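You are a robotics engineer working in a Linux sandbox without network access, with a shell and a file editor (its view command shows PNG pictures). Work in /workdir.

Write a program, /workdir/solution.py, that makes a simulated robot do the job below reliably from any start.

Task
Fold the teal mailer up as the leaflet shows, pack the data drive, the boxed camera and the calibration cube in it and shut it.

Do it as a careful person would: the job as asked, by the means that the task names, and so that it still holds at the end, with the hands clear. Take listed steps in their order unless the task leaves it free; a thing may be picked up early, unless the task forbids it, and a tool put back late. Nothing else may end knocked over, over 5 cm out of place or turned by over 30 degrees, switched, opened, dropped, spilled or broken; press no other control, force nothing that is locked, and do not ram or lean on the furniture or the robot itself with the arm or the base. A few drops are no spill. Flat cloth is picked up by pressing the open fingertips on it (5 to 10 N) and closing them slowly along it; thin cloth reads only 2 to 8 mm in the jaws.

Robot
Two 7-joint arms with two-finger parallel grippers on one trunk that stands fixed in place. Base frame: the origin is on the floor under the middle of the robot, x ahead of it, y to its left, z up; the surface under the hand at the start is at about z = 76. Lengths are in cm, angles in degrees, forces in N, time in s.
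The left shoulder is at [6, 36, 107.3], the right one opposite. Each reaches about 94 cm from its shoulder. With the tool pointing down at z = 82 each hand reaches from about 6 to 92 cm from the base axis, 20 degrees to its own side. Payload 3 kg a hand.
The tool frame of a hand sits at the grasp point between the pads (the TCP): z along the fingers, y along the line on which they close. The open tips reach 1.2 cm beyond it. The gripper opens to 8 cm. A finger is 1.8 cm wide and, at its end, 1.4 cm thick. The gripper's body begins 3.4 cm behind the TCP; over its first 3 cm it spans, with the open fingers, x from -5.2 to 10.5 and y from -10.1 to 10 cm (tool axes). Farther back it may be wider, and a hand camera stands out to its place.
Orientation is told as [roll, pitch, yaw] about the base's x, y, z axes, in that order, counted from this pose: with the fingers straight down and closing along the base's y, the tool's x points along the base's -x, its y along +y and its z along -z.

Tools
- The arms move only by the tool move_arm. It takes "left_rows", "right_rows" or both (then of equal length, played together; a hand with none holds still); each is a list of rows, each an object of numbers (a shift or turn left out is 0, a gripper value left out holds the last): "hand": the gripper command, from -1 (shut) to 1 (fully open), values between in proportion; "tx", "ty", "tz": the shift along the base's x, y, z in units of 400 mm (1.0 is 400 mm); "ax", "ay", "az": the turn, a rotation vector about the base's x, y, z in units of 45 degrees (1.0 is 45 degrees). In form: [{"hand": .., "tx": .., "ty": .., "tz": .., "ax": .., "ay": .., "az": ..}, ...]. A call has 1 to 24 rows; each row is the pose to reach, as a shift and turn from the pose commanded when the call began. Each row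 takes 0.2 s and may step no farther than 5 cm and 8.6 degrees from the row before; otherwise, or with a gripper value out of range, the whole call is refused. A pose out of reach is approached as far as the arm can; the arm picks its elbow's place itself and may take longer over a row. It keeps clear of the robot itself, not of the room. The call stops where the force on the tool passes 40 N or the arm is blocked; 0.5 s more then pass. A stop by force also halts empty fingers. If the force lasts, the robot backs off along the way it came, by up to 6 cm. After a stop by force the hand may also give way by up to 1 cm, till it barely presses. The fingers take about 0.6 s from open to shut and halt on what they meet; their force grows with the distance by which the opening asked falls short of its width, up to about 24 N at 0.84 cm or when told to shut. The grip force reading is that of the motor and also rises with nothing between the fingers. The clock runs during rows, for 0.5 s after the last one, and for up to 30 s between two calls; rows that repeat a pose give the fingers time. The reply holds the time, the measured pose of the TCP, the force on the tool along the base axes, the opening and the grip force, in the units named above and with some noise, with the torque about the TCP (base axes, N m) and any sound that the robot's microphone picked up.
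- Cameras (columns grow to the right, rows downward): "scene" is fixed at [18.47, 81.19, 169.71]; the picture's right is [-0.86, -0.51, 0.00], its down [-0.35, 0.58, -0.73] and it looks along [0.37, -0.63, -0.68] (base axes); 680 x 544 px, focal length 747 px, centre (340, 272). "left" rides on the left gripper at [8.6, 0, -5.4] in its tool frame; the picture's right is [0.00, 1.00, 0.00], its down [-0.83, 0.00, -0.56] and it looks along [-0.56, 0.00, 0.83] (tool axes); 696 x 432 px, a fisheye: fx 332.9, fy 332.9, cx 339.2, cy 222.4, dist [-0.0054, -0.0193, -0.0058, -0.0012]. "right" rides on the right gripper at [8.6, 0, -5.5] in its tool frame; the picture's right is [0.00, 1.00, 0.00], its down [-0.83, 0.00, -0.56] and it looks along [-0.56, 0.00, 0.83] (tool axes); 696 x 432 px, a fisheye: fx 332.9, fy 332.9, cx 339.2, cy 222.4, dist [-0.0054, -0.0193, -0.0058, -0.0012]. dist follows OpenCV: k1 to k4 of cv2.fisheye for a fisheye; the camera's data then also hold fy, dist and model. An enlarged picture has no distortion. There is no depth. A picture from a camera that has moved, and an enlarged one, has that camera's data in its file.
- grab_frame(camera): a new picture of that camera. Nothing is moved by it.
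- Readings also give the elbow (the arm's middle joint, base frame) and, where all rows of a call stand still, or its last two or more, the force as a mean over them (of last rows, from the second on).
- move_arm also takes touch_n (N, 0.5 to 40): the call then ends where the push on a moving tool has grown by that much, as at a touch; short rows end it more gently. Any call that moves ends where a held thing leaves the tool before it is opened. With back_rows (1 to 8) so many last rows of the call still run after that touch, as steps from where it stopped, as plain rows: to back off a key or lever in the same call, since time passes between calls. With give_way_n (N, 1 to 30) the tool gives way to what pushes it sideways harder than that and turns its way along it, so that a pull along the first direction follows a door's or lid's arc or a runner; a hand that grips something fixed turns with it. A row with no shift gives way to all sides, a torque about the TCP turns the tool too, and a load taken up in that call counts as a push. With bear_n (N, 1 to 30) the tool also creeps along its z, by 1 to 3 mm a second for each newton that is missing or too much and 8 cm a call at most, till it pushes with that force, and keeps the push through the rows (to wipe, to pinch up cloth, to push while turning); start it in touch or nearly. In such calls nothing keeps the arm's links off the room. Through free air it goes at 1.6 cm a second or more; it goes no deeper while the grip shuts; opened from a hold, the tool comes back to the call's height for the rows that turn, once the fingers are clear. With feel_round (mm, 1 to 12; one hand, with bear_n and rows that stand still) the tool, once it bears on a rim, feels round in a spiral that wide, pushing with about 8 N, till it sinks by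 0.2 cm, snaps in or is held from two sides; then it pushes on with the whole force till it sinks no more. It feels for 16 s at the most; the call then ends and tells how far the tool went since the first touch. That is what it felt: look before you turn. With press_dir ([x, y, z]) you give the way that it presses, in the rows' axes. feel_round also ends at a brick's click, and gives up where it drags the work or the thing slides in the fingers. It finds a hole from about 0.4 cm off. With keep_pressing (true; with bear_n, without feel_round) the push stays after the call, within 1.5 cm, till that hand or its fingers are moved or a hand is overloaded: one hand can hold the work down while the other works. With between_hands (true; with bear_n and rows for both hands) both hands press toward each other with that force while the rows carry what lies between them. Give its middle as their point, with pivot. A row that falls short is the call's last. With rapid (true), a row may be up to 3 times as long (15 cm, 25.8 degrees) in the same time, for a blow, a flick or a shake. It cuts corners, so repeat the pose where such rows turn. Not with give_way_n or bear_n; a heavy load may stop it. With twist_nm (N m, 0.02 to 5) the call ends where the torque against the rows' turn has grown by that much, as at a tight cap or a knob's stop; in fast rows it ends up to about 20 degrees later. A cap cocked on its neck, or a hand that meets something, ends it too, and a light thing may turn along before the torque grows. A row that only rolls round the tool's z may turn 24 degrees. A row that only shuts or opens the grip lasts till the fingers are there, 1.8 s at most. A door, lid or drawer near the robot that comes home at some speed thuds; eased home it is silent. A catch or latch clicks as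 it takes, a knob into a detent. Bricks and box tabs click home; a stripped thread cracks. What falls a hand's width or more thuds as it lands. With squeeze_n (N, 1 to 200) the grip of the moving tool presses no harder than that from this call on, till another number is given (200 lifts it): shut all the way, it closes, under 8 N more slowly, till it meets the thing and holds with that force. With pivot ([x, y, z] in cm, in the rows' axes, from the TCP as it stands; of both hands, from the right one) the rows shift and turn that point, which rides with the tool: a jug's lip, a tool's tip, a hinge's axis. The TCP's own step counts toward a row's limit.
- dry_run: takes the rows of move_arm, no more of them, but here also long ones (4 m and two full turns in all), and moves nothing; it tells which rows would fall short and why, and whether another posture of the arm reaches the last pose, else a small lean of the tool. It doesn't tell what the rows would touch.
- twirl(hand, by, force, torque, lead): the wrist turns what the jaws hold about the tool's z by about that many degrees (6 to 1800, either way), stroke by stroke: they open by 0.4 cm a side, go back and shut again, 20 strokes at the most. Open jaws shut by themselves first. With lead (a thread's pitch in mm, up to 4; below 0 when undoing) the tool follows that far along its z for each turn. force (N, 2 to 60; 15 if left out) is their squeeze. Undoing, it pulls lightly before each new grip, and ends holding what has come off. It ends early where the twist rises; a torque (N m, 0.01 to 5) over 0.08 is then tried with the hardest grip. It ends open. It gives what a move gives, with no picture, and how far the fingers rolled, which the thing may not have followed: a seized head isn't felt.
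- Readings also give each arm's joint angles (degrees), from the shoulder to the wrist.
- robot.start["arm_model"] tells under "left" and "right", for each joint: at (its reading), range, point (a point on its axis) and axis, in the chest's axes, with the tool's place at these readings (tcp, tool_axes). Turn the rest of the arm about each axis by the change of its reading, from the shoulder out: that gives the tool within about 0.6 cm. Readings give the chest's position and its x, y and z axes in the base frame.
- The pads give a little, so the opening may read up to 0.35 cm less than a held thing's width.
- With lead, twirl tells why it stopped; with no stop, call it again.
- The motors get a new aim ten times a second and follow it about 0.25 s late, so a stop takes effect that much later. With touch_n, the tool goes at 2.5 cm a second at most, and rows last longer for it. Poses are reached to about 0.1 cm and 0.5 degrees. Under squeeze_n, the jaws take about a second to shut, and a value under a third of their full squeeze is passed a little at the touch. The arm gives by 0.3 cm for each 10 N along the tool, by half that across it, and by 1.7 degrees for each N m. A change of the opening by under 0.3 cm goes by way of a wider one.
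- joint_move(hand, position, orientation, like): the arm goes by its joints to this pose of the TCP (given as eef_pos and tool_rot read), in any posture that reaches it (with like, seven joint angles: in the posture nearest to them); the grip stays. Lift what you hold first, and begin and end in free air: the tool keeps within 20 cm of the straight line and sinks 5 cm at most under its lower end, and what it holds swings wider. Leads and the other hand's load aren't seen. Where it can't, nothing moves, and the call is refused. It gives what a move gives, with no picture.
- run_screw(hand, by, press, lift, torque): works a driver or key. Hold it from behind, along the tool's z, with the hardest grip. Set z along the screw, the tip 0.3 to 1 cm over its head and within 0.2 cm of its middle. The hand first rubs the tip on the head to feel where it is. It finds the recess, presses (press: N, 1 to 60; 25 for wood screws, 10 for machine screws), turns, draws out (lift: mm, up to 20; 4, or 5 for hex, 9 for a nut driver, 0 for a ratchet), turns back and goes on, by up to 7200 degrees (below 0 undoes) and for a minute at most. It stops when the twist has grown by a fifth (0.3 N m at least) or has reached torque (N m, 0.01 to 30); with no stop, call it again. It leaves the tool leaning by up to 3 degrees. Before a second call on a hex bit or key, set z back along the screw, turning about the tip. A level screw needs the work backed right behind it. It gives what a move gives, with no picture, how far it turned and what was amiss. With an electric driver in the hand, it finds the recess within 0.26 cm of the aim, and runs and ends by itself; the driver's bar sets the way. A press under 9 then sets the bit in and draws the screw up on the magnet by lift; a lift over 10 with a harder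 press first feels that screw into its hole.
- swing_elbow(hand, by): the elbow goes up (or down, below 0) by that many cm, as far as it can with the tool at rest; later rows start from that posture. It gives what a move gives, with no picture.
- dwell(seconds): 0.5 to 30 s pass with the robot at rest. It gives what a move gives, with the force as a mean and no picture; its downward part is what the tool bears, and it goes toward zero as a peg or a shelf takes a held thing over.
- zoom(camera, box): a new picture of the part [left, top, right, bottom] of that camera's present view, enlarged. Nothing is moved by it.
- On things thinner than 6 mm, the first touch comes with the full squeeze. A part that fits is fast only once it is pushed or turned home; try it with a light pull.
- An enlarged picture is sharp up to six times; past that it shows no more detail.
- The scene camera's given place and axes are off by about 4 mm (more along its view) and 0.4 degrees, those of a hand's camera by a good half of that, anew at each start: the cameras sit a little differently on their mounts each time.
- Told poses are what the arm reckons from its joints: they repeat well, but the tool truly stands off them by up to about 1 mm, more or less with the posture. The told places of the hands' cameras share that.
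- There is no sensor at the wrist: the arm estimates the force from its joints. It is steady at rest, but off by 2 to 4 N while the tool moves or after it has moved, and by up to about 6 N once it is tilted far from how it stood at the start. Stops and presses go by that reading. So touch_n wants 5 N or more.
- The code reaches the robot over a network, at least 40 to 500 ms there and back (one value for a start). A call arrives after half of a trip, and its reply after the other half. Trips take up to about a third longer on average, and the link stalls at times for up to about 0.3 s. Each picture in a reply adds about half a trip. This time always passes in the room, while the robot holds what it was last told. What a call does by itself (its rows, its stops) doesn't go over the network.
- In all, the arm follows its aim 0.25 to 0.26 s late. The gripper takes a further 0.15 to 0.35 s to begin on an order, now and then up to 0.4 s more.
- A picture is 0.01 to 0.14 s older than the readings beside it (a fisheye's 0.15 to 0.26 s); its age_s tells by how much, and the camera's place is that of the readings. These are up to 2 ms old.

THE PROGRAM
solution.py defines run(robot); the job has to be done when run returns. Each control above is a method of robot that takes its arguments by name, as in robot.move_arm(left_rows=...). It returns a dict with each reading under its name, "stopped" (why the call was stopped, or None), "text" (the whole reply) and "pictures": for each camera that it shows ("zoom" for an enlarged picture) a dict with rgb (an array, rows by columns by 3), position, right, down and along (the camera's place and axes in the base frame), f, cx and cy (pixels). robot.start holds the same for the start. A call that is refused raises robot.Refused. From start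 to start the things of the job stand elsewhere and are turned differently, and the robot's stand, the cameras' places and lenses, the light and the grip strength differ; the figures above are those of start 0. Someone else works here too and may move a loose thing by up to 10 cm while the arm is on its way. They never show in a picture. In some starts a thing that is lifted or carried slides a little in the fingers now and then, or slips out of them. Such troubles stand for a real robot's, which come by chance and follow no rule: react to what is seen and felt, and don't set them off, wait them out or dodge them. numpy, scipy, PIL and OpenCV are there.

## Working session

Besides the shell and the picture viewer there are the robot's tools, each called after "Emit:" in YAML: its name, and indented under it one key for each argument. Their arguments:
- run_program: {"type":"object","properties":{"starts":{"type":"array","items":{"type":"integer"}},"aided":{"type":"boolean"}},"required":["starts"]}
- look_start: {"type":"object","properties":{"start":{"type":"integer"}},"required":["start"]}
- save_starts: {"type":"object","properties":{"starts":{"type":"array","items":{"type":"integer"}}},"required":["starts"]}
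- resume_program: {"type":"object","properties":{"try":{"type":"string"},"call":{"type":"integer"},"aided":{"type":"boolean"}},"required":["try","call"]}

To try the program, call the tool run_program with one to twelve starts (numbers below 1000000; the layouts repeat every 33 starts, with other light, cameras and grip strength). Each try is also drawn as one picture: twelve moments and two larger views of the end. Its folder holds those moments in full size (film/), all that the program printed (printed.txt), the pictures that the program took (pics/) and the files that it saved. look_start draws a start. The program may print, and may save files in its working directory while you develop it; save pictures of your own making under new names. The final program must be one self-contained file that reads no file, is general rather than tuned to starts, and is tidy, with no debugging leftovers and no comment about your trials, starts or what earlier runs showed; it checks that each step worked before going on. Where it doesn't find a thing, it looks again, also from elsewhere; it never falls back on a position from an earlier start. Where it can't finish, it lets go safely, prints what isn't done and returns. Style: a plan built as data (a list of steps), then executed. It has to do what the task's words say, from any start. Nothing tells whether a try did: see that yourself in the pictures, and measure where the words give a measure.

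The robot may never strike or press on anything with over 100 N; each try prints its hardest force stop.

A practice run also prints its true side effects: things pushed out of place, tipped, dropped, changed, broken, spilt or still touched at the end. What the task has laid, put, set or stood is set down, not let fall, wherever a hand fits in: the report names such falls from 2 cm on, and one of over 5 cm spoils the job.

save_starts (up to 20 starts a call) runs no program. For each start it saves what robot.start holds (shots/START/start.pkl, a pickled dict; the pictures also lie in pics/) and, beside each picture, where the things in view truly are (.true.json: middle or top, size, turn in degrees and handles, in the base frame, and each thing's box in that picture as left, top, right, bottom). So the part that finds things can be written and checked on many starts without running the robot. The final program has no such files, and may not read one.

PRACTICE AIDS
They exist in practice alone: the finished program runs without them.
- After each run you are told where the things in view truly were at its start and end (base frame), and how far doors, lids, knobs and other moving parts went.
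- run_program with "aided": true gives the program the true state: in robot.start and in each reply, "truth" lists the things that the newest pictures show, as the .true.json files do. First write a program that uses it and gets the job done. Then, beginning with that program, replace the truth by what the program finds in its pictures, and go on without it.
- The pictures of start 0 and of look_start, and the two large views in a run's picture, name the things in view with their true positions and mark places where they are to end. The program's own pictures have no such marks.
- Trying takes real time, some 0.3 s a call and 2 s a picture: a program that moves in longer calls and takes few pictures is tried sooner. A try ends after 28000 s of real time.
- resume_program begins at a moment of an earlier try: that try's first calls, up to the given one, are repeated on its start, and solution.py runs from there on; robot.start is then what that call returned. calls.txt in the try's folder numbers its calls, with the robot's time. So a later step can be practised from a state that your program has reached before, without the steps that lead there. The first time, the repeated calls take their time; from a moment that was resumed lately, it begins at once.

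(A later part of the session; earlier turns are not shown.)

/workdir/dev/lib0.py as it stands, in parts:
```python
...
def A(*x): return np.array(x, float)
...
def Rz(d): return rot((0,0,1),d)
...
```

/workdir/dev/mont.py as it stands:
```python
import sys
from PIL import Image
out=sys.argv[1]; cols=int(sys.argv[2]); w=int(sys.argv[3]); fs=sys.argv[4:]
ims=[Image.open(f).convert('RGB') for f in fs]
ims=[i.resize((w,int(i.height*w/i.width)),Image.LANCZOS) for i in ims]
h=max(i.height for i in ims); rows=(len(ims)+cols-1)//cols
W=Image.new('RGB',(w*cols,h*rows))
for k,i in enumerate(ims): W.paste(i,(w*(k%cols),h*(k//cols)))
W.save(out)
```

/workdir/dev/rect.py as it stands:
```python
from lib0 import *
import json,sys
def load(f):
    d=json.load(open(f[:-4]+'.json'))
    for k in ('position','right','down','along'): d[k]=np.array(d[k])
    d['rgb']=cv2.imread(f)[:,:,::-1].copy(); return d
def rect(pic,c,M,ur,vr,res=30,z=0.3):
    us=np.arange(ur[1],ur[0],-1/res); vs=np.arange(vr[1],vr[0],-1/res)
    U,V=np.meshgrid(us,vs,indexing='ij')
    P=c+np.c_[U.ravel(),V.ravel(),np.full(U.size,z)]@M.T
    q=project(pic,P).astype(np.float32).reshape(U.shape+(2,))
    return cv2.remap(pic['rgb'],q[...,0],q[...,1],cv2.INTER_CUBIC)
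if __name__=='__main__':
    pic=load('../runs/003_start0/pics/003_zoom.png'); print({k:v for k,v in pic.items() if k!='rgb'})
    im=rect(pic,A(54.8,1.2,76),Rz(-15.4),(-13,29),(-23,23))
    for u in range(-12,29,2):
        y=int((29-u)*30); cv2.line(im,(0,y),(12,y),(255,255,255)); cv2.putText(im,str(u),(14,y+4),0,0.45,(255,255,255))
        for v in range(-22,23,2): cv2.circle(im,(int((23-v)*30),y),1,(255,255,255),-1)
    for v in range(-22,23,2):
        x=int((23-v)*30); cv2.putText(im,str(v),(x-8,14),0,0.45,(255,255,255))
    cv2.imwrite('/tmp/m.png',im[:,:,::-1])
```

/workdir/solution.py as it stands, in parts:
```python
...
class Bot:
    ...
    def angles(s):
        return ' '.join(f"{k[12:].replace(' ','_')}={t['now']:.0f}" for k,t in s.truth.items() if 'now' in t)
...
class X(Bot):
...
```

```bash
cd /workdir; python - <<'E'
import json
d=json.load(open('shots/0/pics/000_scene.true.json'))
for t in d['things']: print({k:v for k,v in t.items() if k not in('box',)})
E
```

```text
{'name': 'teal mailer', 'centre': [54.8, 1.2, 76.1], 'size': [18.6, 11.3, 0.3], 'yaw': -105.0, 'tilt': 0, 'foot_top_z': [76.0, 76.3]}
{'name': 'data drive', 'centre': [54.7, -36.3, 77.3], 'size': [8.0, 4.5, 1.8], 'yaw': -25.0, 'tilt': 0, 'foot_top_z': [76.4, 78.2]}
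{'name': 'teal mailer inside', 'top': [55.1, 1.1, 76.3], 'size': [14.2, 8.6], 'yaw': -105.0}
{'name': 'boxed camera', 'centre': [57.4, -29.3, 77.7], 'size': [10.0, 3.6, 2.6], 'yaw': -18.0, 'tilt': 0, 'foot_top_z': [76.4, 79.0]}
{'name': 'calibration cube', 'centre': [52.2, -42.8, 77.8], 'size': [2.8, 2.8, 2.8], 'yaw': -9.0, 'tilt': 0, 'foot_top_z': [76.4, 79.2]}
{'name': 'teal mailer left outer wall', 'centre': [58.0, 13.0, 76.1], 'moves': 'turns', 'axis': [0.96, -0.27, 0.0], 'pivot': [57.3, 10.2, 76.1], 'now': -0.0, 'shut_open': [90.0, 0.0]}
{'name': 'teal mailer left back ear', 'centre': [65.9, 10.0, 76.1], 'handles': [[66.1, 12.0, 76.1]], 'moves': 'turns', 'axis': [0.96, -0.27, 0.0], 'pivot': [65.5, 7.6, 76.1], 'now': 0.0, 'shut_open': [90.0, 0.0]}
{'name': 'teal mailer left wall top', 'centre': [58.9, 16.1, 76.1], 'moves': 'turns', 'axis': [0.96, -0.27, 0.0], 'pivot': [58.8, 15.8, 76.1], 'now': 0.0, 'shut_open': [90.0, 0.0]}
{'name': 'teal mailer left inner wall', 'centre': [59.7, 19.2, 76.1], 'handles': [[60.3, 21.2, 76.1]], 'moves': 'turns', 'axis': [0.96, -0.27, 0.0], 'pivot': [59.0, 16.4, 76.1], 'now': 0.0, 'shut_open': [90.0, 0.0]}
{'name': 'teal mailer left front ear', 'centre': [49.7, 14.5, 76.1], 'handles': [[50.6, 16.3, 76.1]], 'moves': 'turns', 'axis': [0.96, -0.27, 0.0], 'pivot': [48.8, 12.2, 76.1], 'now': -0.0, 'shut_open': [90.0, 0.0]}
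{'name': 'teal mailer back wall', 'centre': [63.0, -1.1, 76.1], 'moves': 'turns', 'axis': [-0.27, -0.96, 0.0], 'pivot': [60.2, -0.3, 76.1], 'now': -0.0, 'shut_open': [90.0, 0.0]}
{'name': 'teal mailer left lid wing', 'centre': [73.9, 6.6, 76.1], 'handles': [[75.6, 8.2, 76.1]], 'moves': 'turns', 'axis': [0.96, -0.27, 0.0], 'pivot': [73.1, 4.6, 76.1], 'now': 0.0, 'shut_open': [90.0, 0.0]}
{'name': 'teal mailer front wall', 'centre': [46.5, 3.5, 76.1], 'moves': 'turns', 'axis': [0.27, 0.96, 0.0], 'pivot': [49.3, 2.7, 76.1], 'now': 0.0, 'shut_open': [90.0, 0.0]}
{'name': 'teal mailer lid', 'centre': [71.1, -3.3, 76.1], 'moves': 'turns', 'axis': [-0.27, -0.96, 0.0], 'pivot': [65.8, -1.9, 76.1], 'now': -0.0, 'shut_open': [90.0, 0.0]}
{'name': 'post tray', 'centre': [54.7, -36.3, 76.6], 'size': [15.0, 24.0, 1.2], 'yaw': -21.0, 'tilt': 0, 'foot_top_z': [76.0, 77.2]}
{'name': 'teal mailer right back ear', 'centre': [59.8, -12.1, 76.1], 'handles': [[58.9, -13.9, 76.1]], 'moves': 'turns', 'axis': [-0.96, 0.27, 0.0], 'pivot': [60.7, -9.8, 76.1], 'now': 0.0, 'shut_open': [90.0, 0.0]}
```

```bash
cd /workdir; python dev/mont.py /tmp/m.png 2 700 runs/002_start0/pics/00{1,2}_zoom.png runs/003_start0/pics/0{03,07,11,13}_zoom.png
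```

```text
(no output)
```

View /tmp/m.png

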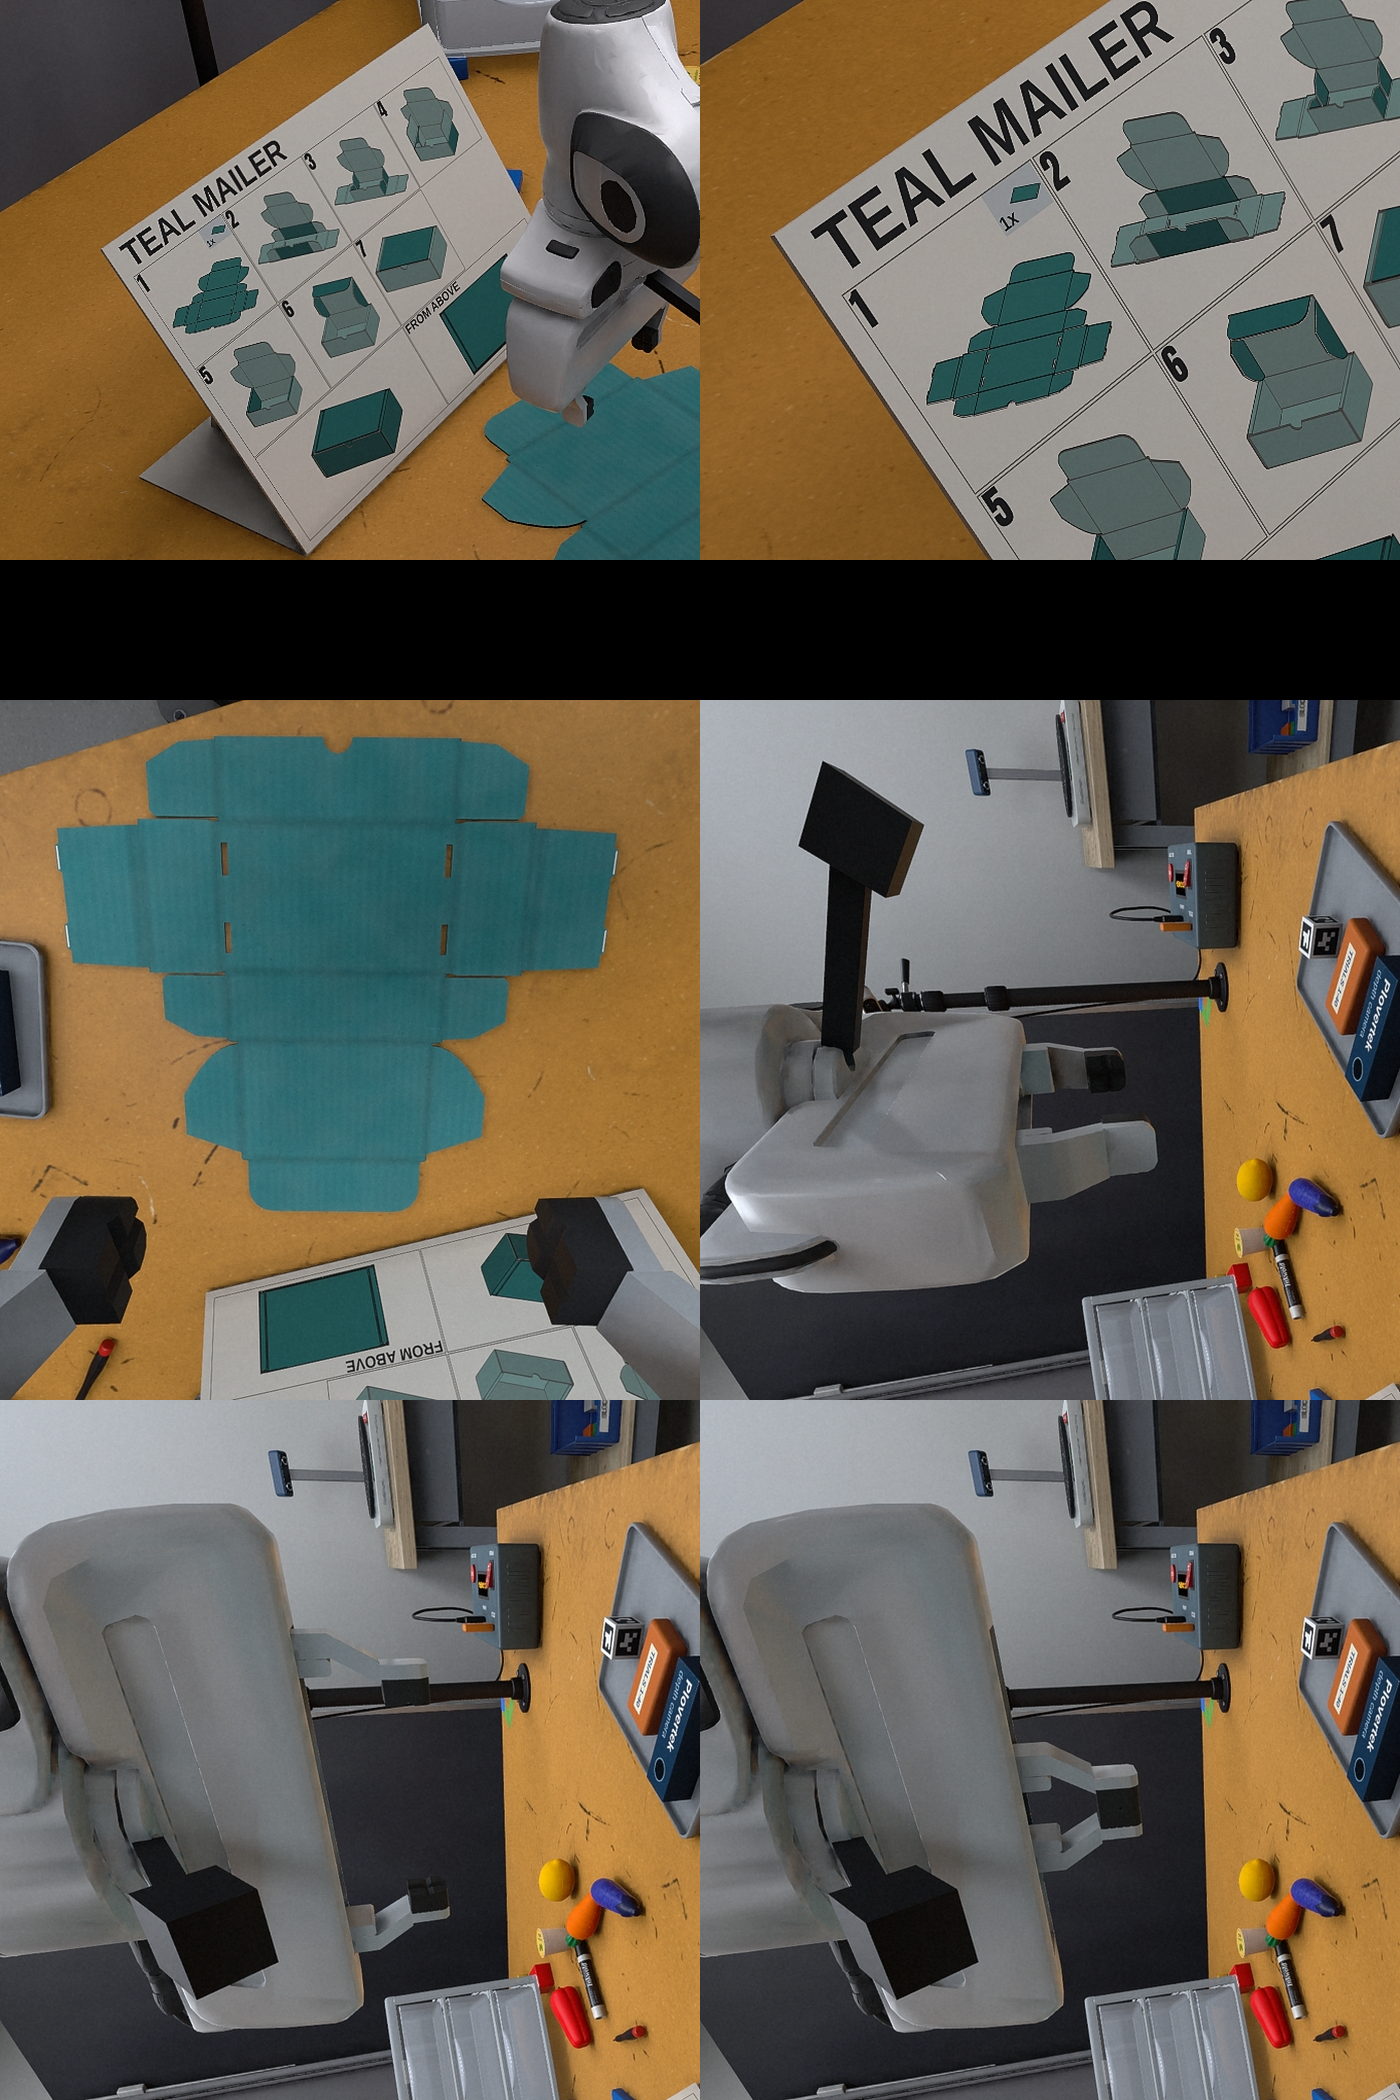

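```bash
cd /workdir/dev; cat > lay.py <<'E'
from rect import *
ims=[]
for n in range(20):
    pic=load(f'../shots/{n}/pics/000_scene.png')
    im=rect(pic,A(0,0,76),np.eye(3),(20,110),(-60,70),res=2.6,z=0).copy()
    T={}
    for cam in ('scene','left','right'):
        for t in json.load(open(f'../shots/{n}/pics/000_{cam}.true.json'))['things']: T[t['name']]=t
    px=lambda p:(int((70-p[1])*2.6),int((110-p[0])*2.6))
    for k in ('post tray','teal mailer'):
        if k not in T: continue
        t=T[k]; M=Rz(t['yaw'])[:2,:2]; P=[A(*t['centre'][:2])+M@A(a*t['size'][0]/2,b*t['size'][1]/2) for a,b in((1,1),(1,-1),(-1,-1),(-1,1))]
        cv2.polylines(im,[np.array([px(p) for p in P])],True,(255,255,255))
    cv2.line(im,px((20,0)),px((110,0)),(255,0,0)); cv2.line(im,px((50,-60)),px((50,70)),(255,0,0))
    cv2.putText(im,str(n),(4,18),0,0.6,(255,255,0),2)
    ims.append(im)
cv2.imwrite('/tmp/m.png',np.vstack([np.hstack(ims[i:i+4]) for i in range(0,20,4)])[:,:,::-1])
E
python lay.py
```

```text
(no output)
```

View /tmp/m.png

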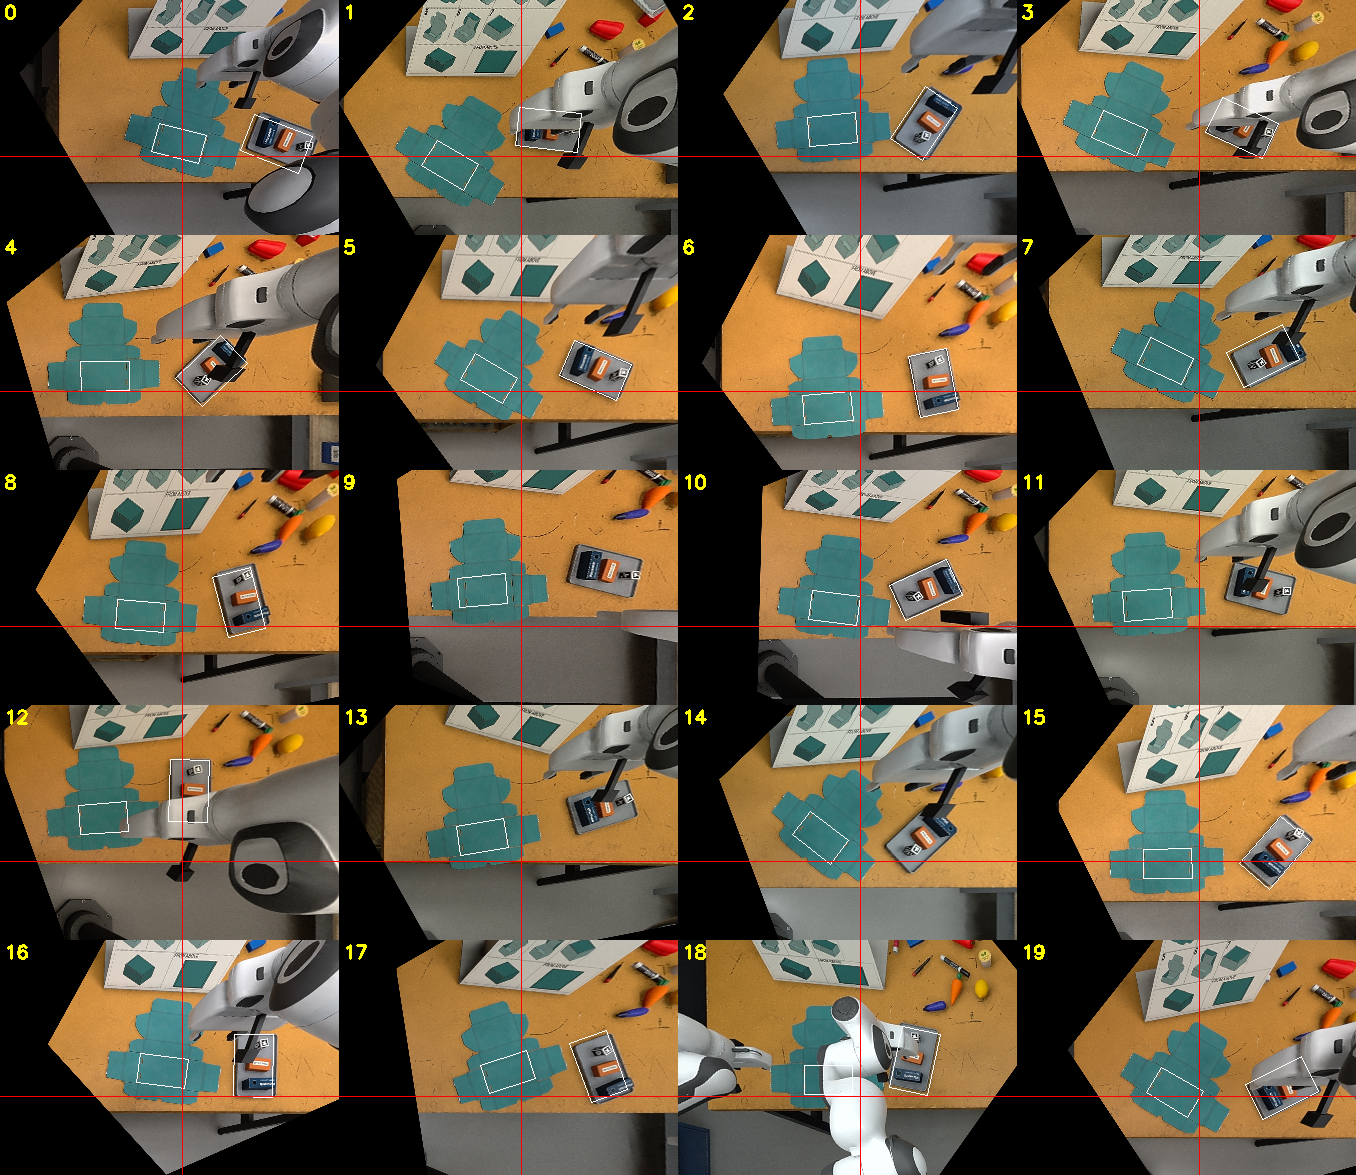

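```bash
cd /workdir/dev; python - <<'E'
import json,numpy as np
from lib0 import *
Y=[-15.41,-30.71,4.87,-23.28,1.01,-30.18,4.56,-24.89,-5.11,4.74,-7.3,3.88,4.12,9.5,-38.35,1.33,-7.63,18.09,0.29,-30.47]
acc={};zs=set()
for n in range(20):
    T={}
    for cam in ('scene','left','right'):
        for t in json.load(open(f'../shots/{n}/pics/000_{cam}.true.json'))['things']: T[t['name']]=t
    m=T['teal mailer']; zs.add(tuple(m['foot_top_z']))
    for k,t in T.items():
        if 'pivot' in t: acc.setdefault(k,[]).append(np.r_[Rz(-Y[n])@(A(*t['pivot'])-A(*m['centre'])),Rz(-Y[n])@(A(*t['centre'])-A(*m['centre']))])
print(zs)
for k,v in sorted(acc.items()): print(k,len(v),np.mean(v,0)[[0,1,3,4]])
import pickle
s=pickle.load(open('../shots/0/start.pkl','rb'))
print(s.keys()); print(s['arm_model']['left'])
E
```

```text
{(76.0, 76.3)}
teal mailer back wall 20 [ 5.65  0.    8.57 -0.  ]
teal mailer front wall 19 [-5.66 -0.   -8.53  0.01]
teal mailer left back ear 17 [ 8.61  8.99  8.41 11.48]
teal mailer left front ear 16 [-8.64  8.99 -8.43 11.47]
teal mailer left inner wall 13 [-0.   15.82 -0.01 18.65]
teal mailer left lid wing 9 [16.78  8.16 17.03 10.32]
teal mailer left outer wall 18 [ 0.01  9.34 -0.   12.25]
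teal mailer left wall top 15 [-0.02 15.13  0.   15.47]
teal mailer lid 7 [11.46 -0.01 16.94  0.  ]
teal mailer right back ear 12 [  8.61  -8.99   8.42 -11.48]
teal mailer right front ear 12 [ -8.65  -8.96  -8.4  -11.46]
teal mailer right inner wall 4 [ -0.01 -15.79  -0.01 -18.64]
teal mailer right lid wing 4 [ 16.79  -8.16  17.08 -10.28]
teal mailer right outer wall 17 [ -0.02  -9.32  -0.   -12.24]
teal mailer right wall top 11 [  0.   -15.13  -0.01 -15.45]
dict_keys(['stopped', 'text', 'time', 'left_eef_pos', 'left_tool_rot', 'left_contact_force', 'left_wrist_torque', 'left_grip_width', 'left_grip_force', 'left_joint angles', 'left_elbow', 'right_eef_pos', 'right_tool_rot', 'right_contact_force', 'right_wrist_torque', 'right_grip_width', 'right_grip_force', 'right_joint angles', 'right_elbow', 'chest position', 'chest axes', 'pictures', 'arm_model'])
{'at': [18.7, 14.19, 5.18, 110.44, -1.58, 55.45, 24.61], 'range': [[-164.0, 164.0], [-99.0, 99.0], [-164.0, 164.0], [6.0, 174.0], [-164.0, 164.0], [-33.0, 179.0], [-209.0, 119.0]], 'point': [[6.0, 36.0, 0.0], [6.0, 36.0, 0.0], [13.34, 33.52, 30.64], [20.64, 30.26, 28.62], [53.74, 15.35, 13.63], [53.74, 15.35, 13.63], [61.74, 11.69, 2.93]], 'axis': [[0.0, 0.0, -1.0], [0.3207, 0.9472, 0.0], [-0.2321, 0.0786, -0.9695], [0.4023, 0.9153, -0.0221], [-0.7488, 0.3428, 0.5673], [0.4166, 0.9091, 0.0006], [0.0, -0.0006, 1.0]], 'slides': [False, False, False, False, False, False, False], 'tcp': [61.74, 11.69, -7.07], 'tool_axes': [[-1.0, 0.0003, 0.0], [0.0003, 1.0, 0.0006], [0.0, 0.0006, -1.0]]}
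```

```bash
cd /workdir/dev; cat > p0_geo.py <<'E'
import math

import cv2
import numpy as np
from scipy import ndimage, optimize
from scipy.spatial.transform import Rotation

LEFT, RIGHT = 1, -1
NAME = {LEFT: "left", RIGHT: "right"}


class Trouble(Exception):
    """A step has not done what it should."""


# ---------------------------------------------------------------- geometry

def vec(*x):
    return np.array(x, float)


def sin(deg):
    return math.sin(math.radians(deg))


def cos(deg):
    return math.cos(math.radians(deg))


def shift(*xyz):
    pose = np.eye(4)
    pose[:3, 3] = xyz
    return pose


def turn(axis, deg, about=(0, 0, 0)):
    pose = np.eye(4)
    pose[:3, :3] = Rotation.from_rotvec(np.multiply(axis, deg), degrees=True).as_matrix()
    pose[:3, 3] = about - pose[:3, :3] @ about
    return pose


def rx(deg):
    return turn((1, 0, 0), deg)


def ry(deg):
    return turn((0, 1, 0), deg)


def rz(deg):
    return turn((0, 0, 1), deg)


def apply(pose, points):
    return np.asarray(points, float) @ pose[:3, :3].T + pose[:3, 3]


def inv(pose):
    return np.linalg.inv(pose)


def rotvec(a, b):
    """The turn that takes pose a to pose b, in degrees about the base's axes."""
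    return Rotation.from_matrix(b[:3, :3] @ a[:3, :3].T).as_rotvec(degrees=True)


def heading(pose):
    return math.degrees(math.atan2(pose[1, 0], pose[0, 0]))


def wrap(deg, period=360):
    return (deg + period / 2) % period - period / 2


def sweep(first, last, step):
    """Values from first (left out) to last, no farther apart than step."""
    return np.linspace(first, last, max(1, math.ceil(abs(last - first) / step)) + 1)[1:]


# ---------------------------------------------------------------- the mailer
# Mailer axes: origin on the table under the middle of the base, u towards the
# lid, v to the left, w up.  Outlines are those of the flat blank, in cm.

CARD = 0.3
HINGE_U, HINGE_V = 5.65, 9.33        # creases round the base
WALL = 5.78                          # height of a wall above its crease
EAR_V, WING_V = 8.99, 8.16           # creases of the ears and the wings
LID_U, TUCK_U = 11.46, 22.4          # creases of the lid and the tuck
TOP_V, INNER_V, END_V = 15.13, 15.8, 21.4


def mirrored(half):
    return half + [(u, -v) for u, v in reversed(half)]


def make_panels():
    """name -> (parent, a point on the crease, the crease's axis, outline)"""
    notch = [(-11.43 + 1.05 * cos(a), 1.05 * sin(a)) for a in (15, 50, 90)]
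    panels = {
        "base": (None, (0, 0), (0, 0, 0), mirrored([(-HINGE_U, HINGE_V), (HINGE_U, HINGE_V)])),
        "front": ("base", (-HINGE_U, 0), (0, 1, 0), mirrored(notch + [(-11.43, EAR_V), (-HINGE_U, EAR_V)])),
        "back": ("base", (HINGE_U, 0), (0, -1, 0), mirrored([(HINGE_U, EAR_V), (LID_U, EAR_V)])),
        "lid": ("back", (LID_U, 0), (0, -1, 0), mirrored([(LID_U, WING_V), (TUCK_U, WING_V)])),
        "tuck": ("lid", (TUCK_U, 0), (0, -1, 0),
                 mirrored([(TUCK_U, 7.7), (25.5, 7.7), (26.5, 7.43), (27.23, 6.7), (27.5, 5.7)])),
    }
    ear = [(11.2, EAR_V), (11.05, 11.7), (9.6, 14.2), (6.3, 14.2), (5.95, 13.8), (5.95, EAR_V)]
    wing = [(21.6, WING_V), (20.0, 13.07), (16.4, 13.07), (14.2, 11.8), (12.7, 10.2), (11.8, 8.6), (11.8, WING_V)]
    for s in (LEFT, RIGHT):
        for name, parent, v, outline in (
                ("front ear", "front", EAR_V, [(-u, v) for u, v in ear]),
                ("back ear", "back", EAR_V, ear),
                ("wing", "lid", WING_V, wing),
                ("outer", "base", HINGE_V, [(-5.77, HINGE_V), (-5.77, TOP_V), (5.77, TOP_V), (5.77, HINGE_V)]),
                ("top", ("outer", s), TOP_V, [(-5.4, TOP_V), (-5.4, INNER_V), (5.4, INNER_V), (5.4, TOP_V)]),
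                ("inner", ("top", s), INNER_V, [(-5.4, INNER_V), (-5.07, END_V), (5.07, END_V), (5.4, INNER_V)])):
            panels[name, s] = (parent, (0, s * v), (s, 0, 0), [(a, s * b) for a, b in outline])
    return panels


PANELS = make_panels()


def unfold(angles):
    """For each panel, the pose that carries it from the flat blank to its place at these crease angles."""
    poses = {}
    for name, (parent, point, axis, _) in PANELS.items():
        own = turn(axis, angles.get(name, 0.0), vec(*point, CARD / 2))
        poses[name] = own if parent is None else poses[parent] @ own
    return poses


# ---------------------------------------------------------------- the hands

DOWN = np.diag([-1.0, 1.0, -1.0, 1.0])
TIP = 1.2            # from the grasp point to the fingertips
FINGER = 1.4         # a finger's thickness
HALF_PAD = 0.88      # half of a finger's width
OPEN = 8.0


def along_u(side, lean=0.0, tilt=0.0):
    """Jaws closing along u, camera outward; lean is outward, tilt is towards the lid."""
    return ry(tilt) @ rx(-side * lean) @ rz(-90 * side) @ DOWN


def along_v(side, lean=0.0, tilt=0.0, yaw=0.0):
    """Jaws closing along v, camera towards the robot unless turned by yaw."""
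    return ry(tilt) @ rx(-side * lean) @ rz(yaw) @ DOWN


def put(attitude, point, own=(0, 0, TIP)):
    """The tool pose with this attitude that brings the tool's own point to the given point."""
    return shift(*point) @ attitude @ shift(*-vec(*own))

E
cat > p1_arm.py <<'E'

class Arms:
    """Both arms: turns poses into rows and keeps track of what was last commanded."""

    def __init__(self, robot):
        self.robot = robot
        self.reading = robot.start
        self.aim = {side: self.pose(side) for side in NAME}
        self.gap = {side: min(OPEN, self.width(side)) for side in NAME}

    def pose(self, side):
        roll, pitch, yaw = self.reading[NAME[side] + "_tool_rot"]
        return shift(*self.reading[NAME[side] + "_eef_pos"]) @ rz(yaw) @ ry(pitch) @ rx(roll) @ DOWN

    def force(self, side):
        return vec(*self.reading[NAME[side] + "_contact_force"])

    def width(self, side):
        return self.reading[NAME[side] + "_grip_width"]

    def note(self, reply):
        self.reading = reply
        return reply

    def track(self, side, stops, step, swing):
        """Rows (pose, opening) through the stops; a stop is a pose or a pair of pose and opening."""
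        pose, gap, rows = self.aim[side], self.gap[side], []
        for stop in stops:
            goal, goal_gap = stop if isinstance(stop, tuple) else (stop, gap)
            move, spin = goal[:3, 3] - pose[:3, 3], rotvec(pose, goal)
            count = max(1, math.ceil(max(np.linalg.norm(move) / step, np.linalg.norm(spin) / swing) - 1e-6))
            for k in np.arange(1, count + 1) / count:
                rows.append((shift(*(k * move)) @ turn(spin, k, pose[:3, 3]) @ pose, goal_gap))
            pose, gap = goal, goal_gap
        return rows

    def play(self, paths, step=4.0, swing=8.0, **options):
        """Moves the hands through their stops; tells whether they got to the end unstopped."""
        tracks = {side: self.track(side, stops, step, swing) for side, stops in paths.items()}
        length = max(map(len, tracks.values()))
        for rows in tracks.values():
            rows += rows[-1:] * (length - len(rows))
        for first in range(0, length, 24):
            call = {}
            for side, rows in tracks.items():
                start, call[NAME[side] + "_rows"] = self.aim[side], []
                for pose, gap in rows[first:first + 24]:
                    values = (*(pose[:3, 3] - start[:3, 3]) / 40, *rotvec(start, pose) / 45, gap / 4 - 1)
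                    call[NAME[side] + "_rows"].append(
                        dict(zip(("tx", "ty", "tz", "ax", "ay", "az", "hand"), map(float, values))))
                    self.aim[side], self.gap[side] = pose, gap
            reply = self.note(self.robot.move_arm(**call, **options))
            short = any(np.linalg.norm((self.pose(side) - self.aim[side])[:3, 3])
                        > 0.3 + 0.04 * np.linalg.norm(self.force(side)) for side in paths)
            if reply["stopped"] or short or "bear_n" in options:
                for side in paths:
                    self.aim[side] = self.pose(side)
                if reply["stopped"] or "bear_n" not in options:
                    return False
        return True

    def move(self, side, *stops, **options):
        self.move_both({side: stops}, **options)

    def move_both(self, paths, **options):
        if not self.play(paths, **options):
            raise Trouble("an arm did not get where it was sent: " + (self.reading["stopped"] or "out of reach"))

    def touch(self, side, goal, force=6.0, step=0.3):
        """Goes towards the goal till the hand meets something; tells whether it did."""
        self.play({side: [goal]}, step=step, touch_n=force)
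        return bool(self.reading["stopped"])

    def bear(self, side, force, **options):
        """Presses down and keeps doing so."""
        self.play({side: [self.aim[side]] * 3}, bear_n=force, keep_pressing=True, press_dir=[0, 0, -1], **options)

    def jaws(self, side, gap, **options):
        self.move(side, (self.aim[side], gap), **options)
        return self.width(side)

    def wait(self, seconds):
        self.note(self.robot.dwell(seconds=seconds))

E
cat > aid.py <<'E'

import pickle
np.set_printoptions(precision=2, suppress=True, linewidth=170)
TN = {'front': 'front wall', 'back': 'back wall', 'lid': 'lid', 'tuck': 'tuck'}
for _s in (1, -1):
    for _k, _n in (('front ear', 'front ear'), ('back ear', 'back ear'), ('wing', 'lid wing'), ('outer', 'outer wall'), ('top', 'wall top'), ('inner', 'inner wall')):
        TN[_k, _s] = NAME[_s] + ' ' + _n
SHORT = {k: (k[0].upper() if isinstance(k, str) else 'LR'[k[1] < 0] + ''.join(w[0] for w in k[0].split())) for k in TN}
SHORT['lid'] = 'Lid'
PIV = {'front ear': -8.62, 'back ear': 8.62, 'wing': 16.78}
class Aid:
    """dev only: truth bookkeeping"""
    def __init__(s, arms):
        s.arms = arms; s.T = {}; s.ang = {}; s.snaps = []; s.frame = None; s.seen = []; s.maxf = 0
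        old = arms.note
        def note(r):
            s.take(r)
            if r.get('stopped') and 'as was asked' not in r['stopped']: print('STOP', r['stopped'][:160])
            return old(r)
        arms.note = note; s.take(arms.robot.start)
    def take(s, r):
        if 'truth' not in r: return
        s.seen = {t['name']: t for t in r['truth']}; s.T.update(s.seen)
        for k, n in TN.items():
            for t in r['truth']:
                if t['name'] == 'teal mailer ' + n or (k == 'tuck' and 'tuck' in t['name']): s.ang[k] = t.get('now', 0); s.seen[k] = t
    def fit(s):
        m = s.T['teal mailer']; P = unfold(s.ang); a = []; b = []
        for k, (par, pt, ax, _) in PANELS.items():
            if k in s.seen and (par == 'base' or abs(s.ang.get(par, 0)) < 0.3 and abs(P[par][2, 2] - 1) < 1e-4):
                a.append((PIV.get(k[0], pt[0]), pt[1])); b.append(s.seen[k]['pivot'][:2])
        yaw = m['yaw'] + 90; c = vec(*m['centre'][:2])
        if 'front' in s.seen or 'back' in s.seen or len(a) >= 2:
            if len(a) >= 2:
                a = np.array(a); b = np.array(b); da = a - a.mean(0); db = b - b.mean(0)
                yaw = math.degrees(math.atan2((da[:, 0] * db[:, 1] - da[:, 1] * db[:, 0]).sum(), (da * db).sum()))
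            c = np.mean(b, 0) - rz(yaw)[:2, :2] @ np.mean(a, 0)
        s.frame = shift(*c, 76.0) @ rz(yaw)
        return s.frame
    def st(s, tag, *sides, frame=None):
        F = s.fit(); G = F if frame is None else frame; out = tag
        for h in sides:
            out += f" {'LR'[h<0]}{apply(inv(G), s.arms.pose(h)[:3,3])} F{(G[:3,:3].T@s.arms.force(h)).round(0)} g{s.arms.width(h):.1f}"
        out += ' | ' + ' '.join(f"{SHORT[k]}{'=' if k in s.seen else '?'}{v:.0f}" for k, v in s.ang.items() if abs(v) > 0.9)
        if frame is not None:
            d = inv(frame) @ F; out += f" | d{d[0,3]:.2f},{d[1,3]:.2f},{heading(d):.1f}"
        t = s.T['teal mailer']['tilt']
        if t: out += f' tilt{t}'
        snd = [l for l in s.arms.reading['text'].split('\n') if 'sound' in l.lower() or 'click' in l.lower()]
        print(out, *snd)
        s.snaps.append((tag, F, dict(s.ang), {h: (s.arms.pose(h), s.arms.width(h)) for h in NAME}, {k: v for k, v in s.T.items() if 'foot_top_z' in v}))
        pickle.dump(s.snaps, open('snaps.pkl', 'wb'))

E
cat > view.py <<'E'
import sys,pickle
from p0_geo import *
def box(x,y,z): return np.array([(a,b,c) for a in x for b in y for c in z],float)
def hand_parts(w):
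    P=[]
    for s in (1,-1):
        g=w/2
        P.append(box((-.88,.88),(s*g,s*(g+1.4)),(-.9,1.2)))
        P.append(np.vstack([box((-.9,.9),(s*(g+.2),s*(g+1.4)),(-.9,)),box((-1.,1.),(s*(g+1.3),s*(g+2.6)),(-2.3,))]))
        P.append(box((-1.05,1.05),(s*(g+1.3),s*(g+2.6)),(-2.3,-3.4)))
    P.append(np.vstack([box((-1.8,1.8),(-10.1,10.1),(-3.4,)),box((-2.6,2.6),(-10.2,10.2),(-8,-11))]))
    P.append(box((-5.2,-2),(-1.7,1.7),(-4.3,-7.9)))
    P.append(box((8,11),(-1.5,1.5),(-4.7,-8)))
    P.append(np.vstack([box((8.5,9.5),(-.6,.6),(-7,)),box((3,4),(-.6,.6),(-12,))]))
    P.append(box((-3,3),(-8.8,0),(-11,-15)))
    P.append(np.array([(4.4*cos(a),4.4*sin(a),z) for a in range(0,360,30) for z in (-11,-27)]))
    return P
from scipy.spatial import ConvexHull
def render(faces,eye,at,size=(440,380),span=44):
    f=at-eye; f/=np.linalg.norm(f); r=np.cross(f,(0,0,1)) if abs(f[2])<.999 else vec(0,-1,0); r/=np.linalg.norm(r); d=np.cross(f,r); k=size[0]/span
    img=np.full((size[1],size[0],3),235,np.uint8); Z=np.full(img.shape[:2],1e9); ID=np.zeros(img.shape[:2],np.int32); Y,X=np.mgrid[:size[1],:size[0]]
    for i,(P,col,n,gid) in enumerate(faces):
        Q=np.c_[(P-at)@r*k+size[0]/2,(P-at)@d*k+size[1]/2,(P-at)@f]
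        nn=vec(n@r/k,n@d/k,n@f)
        if abs(nn[2])<1e-3: continue
        m=np.zeros(img.shape[:2],np.uint8); cv2.fillPoly(m,[(Q[:,:2]*16).astype(np.int32)],1,shift=4); m=m>0
        z=np.clip(Q[0,2]-(nn[0]*(X[m]-Q[0,0])+nn[1]*(Y[m]-Q[0,1]))/nn[2],Q[:,2].min(),Q[:,2].max()); ok=z<Z[m]; idx=(Y[m][ok],X[m][ok])
        Z[idx]=z[ok]; img[idx]=np.array(col)*(0.55+0.45*abs(n@vec(.35,.5,.79))); ID[idx]=gid
    e=(ID!=np.roll(ID,1,0))|(ID!=np.roll(ID,1,1)); img[e]=20
    return img
def solid(P,col,gid):
    h=ConvexHull(P); return [(P[s],col,e[:3],gid) for s,e in zip(h.simplices,h.equations)]
def scene(F,ang,hands,things):
    faces=[(np.array([(-40,-40,0),(-40,40,0),(40,40,0),(40,-40,0.)]),(230,200,150),vec(0,0,1),0)]; g=1
    for k,T in unfold(ang).items():
        o=np.array(PANELS[k][3]); g+=1
        for z in (0,CARD): faces.append((apply(T,np.c_[o,np.full(len(o),z+0.001)]),(40,170,170) if z else (30,120,130),T[:3,2],g))
        for a,b in zip(o,np.roll(o,1,0)):
            n=vec(a[1]-b[1],b[0]-a[0],0); faces.append((apply(T,[(*a,0),(*b,0),(*b,CARD),(*a,CARD)]),(20,60,60),T[:3,:3]@n/np.linalg.norm(n),g))
    for h,(T,w) in hands.items():
        for P in hand_parts(w): g+=1; faces+=solid(apply(inv(F)@T,P),(240,170,170) if h>0 else (170,170,250),g)
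    for k,t in things.items():
        if k in('data drive','boxed camera','calibration cube','post tray'):
            s=np.array(t['size'])/2; c=list(t['centre'])
            if k=='post tray': s[2]=.2; c[2]=76.2
            g+=1; faces+=solid(apply(inv(F)@shift(*c)@rz(t['yaw']),box((-s[0],s[0]),(-s[1],s[1]),(-s[2],s[2]))),{'d':(250,130,30),'b':(40,60,140),'c':(90,90,90),'p':(170,170,170)}[k[0]],g)
    return faces
if __name__=='__main__':
    S=pickle.load(open(sys.argv[1]+'/snaps.pkl','rb')); views=sys.argv[2]; tags=sys.argv[3:]
    E={'l':vec(0,1,0.02),'r':vec(0,-1,.02),'f':vec(-1,0,.02),'t':vec(0,0,1),'p':vec(-1,.55,.6),'q':vec(-1,-.55,.6)}
    ims=[]
    for tag,F,ang,hands,things in S:
        if tags and tag not in tags: continue
        fc=scene(F,ang,hands,things)
        for v in views:
            at=vec(2,0,10); im=render(fc,at+100*E[v],at); cv2.putText(im,tag,(4,16),0,.55,(200,0,0),2); ims.append(im)
    while len(ims)%3: ims.append(ims[0]*0)
    cv2.imwrite('/tmp/m.png',np.vstack([np.hstack(ims[i:i+3]) for i in range(0,len(ims),3)])[:,:,::-1])
E
cat > s1.py <<'E'

class Job:
    def __init__(self, robot):
        self.arms = Arms(robot); self.aid = Aid(self.arms); self.frame = self.aid.fit()
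    def st(self, tag, *sides): self.aid.st(tag, *sides, frame=self.frame)
    def look(self): self.frame = self.aid.fit()
    def ang(self, k): return self.aid.ang.get(k, 0)
    def world(self, stops):
        return [(self.frame @ s[0], s[1]) if isinstance(s, tuple) else self.frame @ s for s in stops]
    def go(self, side, *stops, **kw): self.arms.move(side, *self.world(stops), **kw)
    def go2(self, paths, **kw): self.arms.move_both({s: self.world(p) for s, p in paths.items()}, **kw)
    def at(self, side): return inv(self.frame) @ self.arms.aim[side]
    def touch(self, side, *d, **kw): return self.arms.touch(side, self.frame @ shift(*d) @ self.at(side), **kw)
    def press(self, side, attitude, u, v, force=20):
        low = HALF_PAD * abs(attitude[2, 0])
        self.go(side, put(attitude, (u, v, CARD + low + 0.8)))
        if not self.touch(side, 0, 0, -1.4, force=8): raise Trouble('no card under the hand')
        self.arms.bear(side, force)
    def lift(self, side, dz=4.0):
        self.arms.aim[side] = self.arms.pose(side)
        self.arms.play({side: [shift(0, 0, min(dz, 2)) @ self.arms.aim[side]]}, step=1)
        self.arms.aim[side] = self.arms.pose(side)
        if dz > 2: self.arms.move(side, shift(0, 0, dz - 2) @ self.arms.aim[side])

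    def raise_front(self):
        v, gap = 4.0, 7.0
        att = along_u(LEFT, 0, -3.2); pad = (0, -gap / 2, TIP); hold = along_u(RIGHT, 30)
        self.go2({LEFT: [(put(att, (-6.8, v + 4, 16), pad), gap)], RIGHT: [(put(hold, (5.6, -8, 14)), OPEN)]})
        self.press(RIGHT, hold, 5.6, -5); self.st('hold', RIGHT)
        self.go(LEFT, put(att, (-6.8, v, 8), pad), put(att, (-6.8, v, 1.2), pad))
        self.touch(LEFT, 0, 0, -1.4); self.st('top', LEFT)
        w = apply(self.at(LEFT), pad)[2] - CARD + 0.06
        self.go(LEFT, put(att, (-6.8, v, 1.2), pad), put(att, (-12.0, v, 1.2), pad), put(att, (-12.0, v, w), pad), step=2)
        if not self.touch(LEFT, 1.2, 0, 0, force=5, step=0.1): raise Trouble('missed the edge')
        self.st('edge', LEFT)
        u = apply(self.at(LEFT), pad)[0] + 0.17
        self.go(LEFT, put(att, (u, v, w), pad)); self.st('pre', LEFT)
        arc = lambda a, r=WALL: put(att, (u + WALL - r * cos(a) - 0.15 * sin(a), v, w + 0.97 * r * sin(a)), pad)
        self.go(LEFT, *[arc(a) for a in sweep(0, 30, 3)]); self.st('f30', LEFT)
        self.go(LEFT, *[arc(a) for a in sweep(30, 69, 4)]); self.st('f69', LEFT)
        up = along_u(LEFT)
        self.go(LEFT, shift(0, 0, -1.2) @ arc(69), put(up, (-5.8, v, 3.9), pad), step=0.4); self.st('f90', LEFT)
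        self.go(LEFT, *[(put(up, (-5.8, v, 3.9), (0, -g / 2, TIP)), g) for g in sweep(gap, 1.0, 0.5)], (put(up, (-5.65, v, 3.9)), 0.0))
        self.arms.jaws(LEFT, 0); self.st('pinch', LEFT)

    def drag(self, goal):
        self.lift(RIGHT, 14)
        grip = self.at(LEFT); self.frame = goal
        self.go(LEFT, grip, step=1.0, swing=2.5); self.st('drag', LEFT)

    def crease_back(self):
        grip = self.at(LEFT)
        hold = along_v(RIGHT, 10, 15, 180)
        self.go(RIGHT, (put(along_u(RIGHT, 20), (10, -9, 14)), 0.0), put(hold, (10, -7, 14)), put(hold, (7.8, -6, 6)))
        self.press(RIGHT, hold, 7.8, -6, 20); self.st('hold2', RIGHT)
        def tipped(b):
            hinge = vec(-HINGE_U, 0, CARD / 2); now = apply(turn((0, 1, 0), b, vec(HINGE_U, 0, CARD / 2)), hinge)
            return shift(*(now - hinge)) @ turn((0, 1, 0), 0.35 * b, hinge) @ grip
        for a, b in ((0, 15), (15, 40), (40, 72)):
            self.go(LEFT, *[tipped(x) for x in sweep(a, b, 3)]); self.st(f'b{b}', LEFT, RIGHT)
        self.arms.wait(4)
        self.go(LEFT, *[tipped(x) for x in sweep(72, 38, 4)]); self.st('b38', LEFT)
        self.lift(RIGHT, 2); self.go(RIGHT, put(hold, (12, -16, 16)), put(along_u(RIGHT, 10), (3, -22, 18)))
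        self.go(LEFT, *[tipped(x) for x in sweep(38, 0, 4)]); self.st('b0', LEFT)
E
cat > t1.py <<'E'
def run(robot):
    j = Job(robot)
    j.raise_front(); j.drag(shift(53, 7, 76)); j.crease_back()
E
cat > b.sh <<'E'
#!/bin/bash
cd /workdir/dev; cat p0_geo.py p1_arm.py aid.py "$@" > ../solution.py; python -m py_compile ../solution.py
E
chmod +x b.sh; ./b.sh s1.py t1.py
```

```text
(no output)
```

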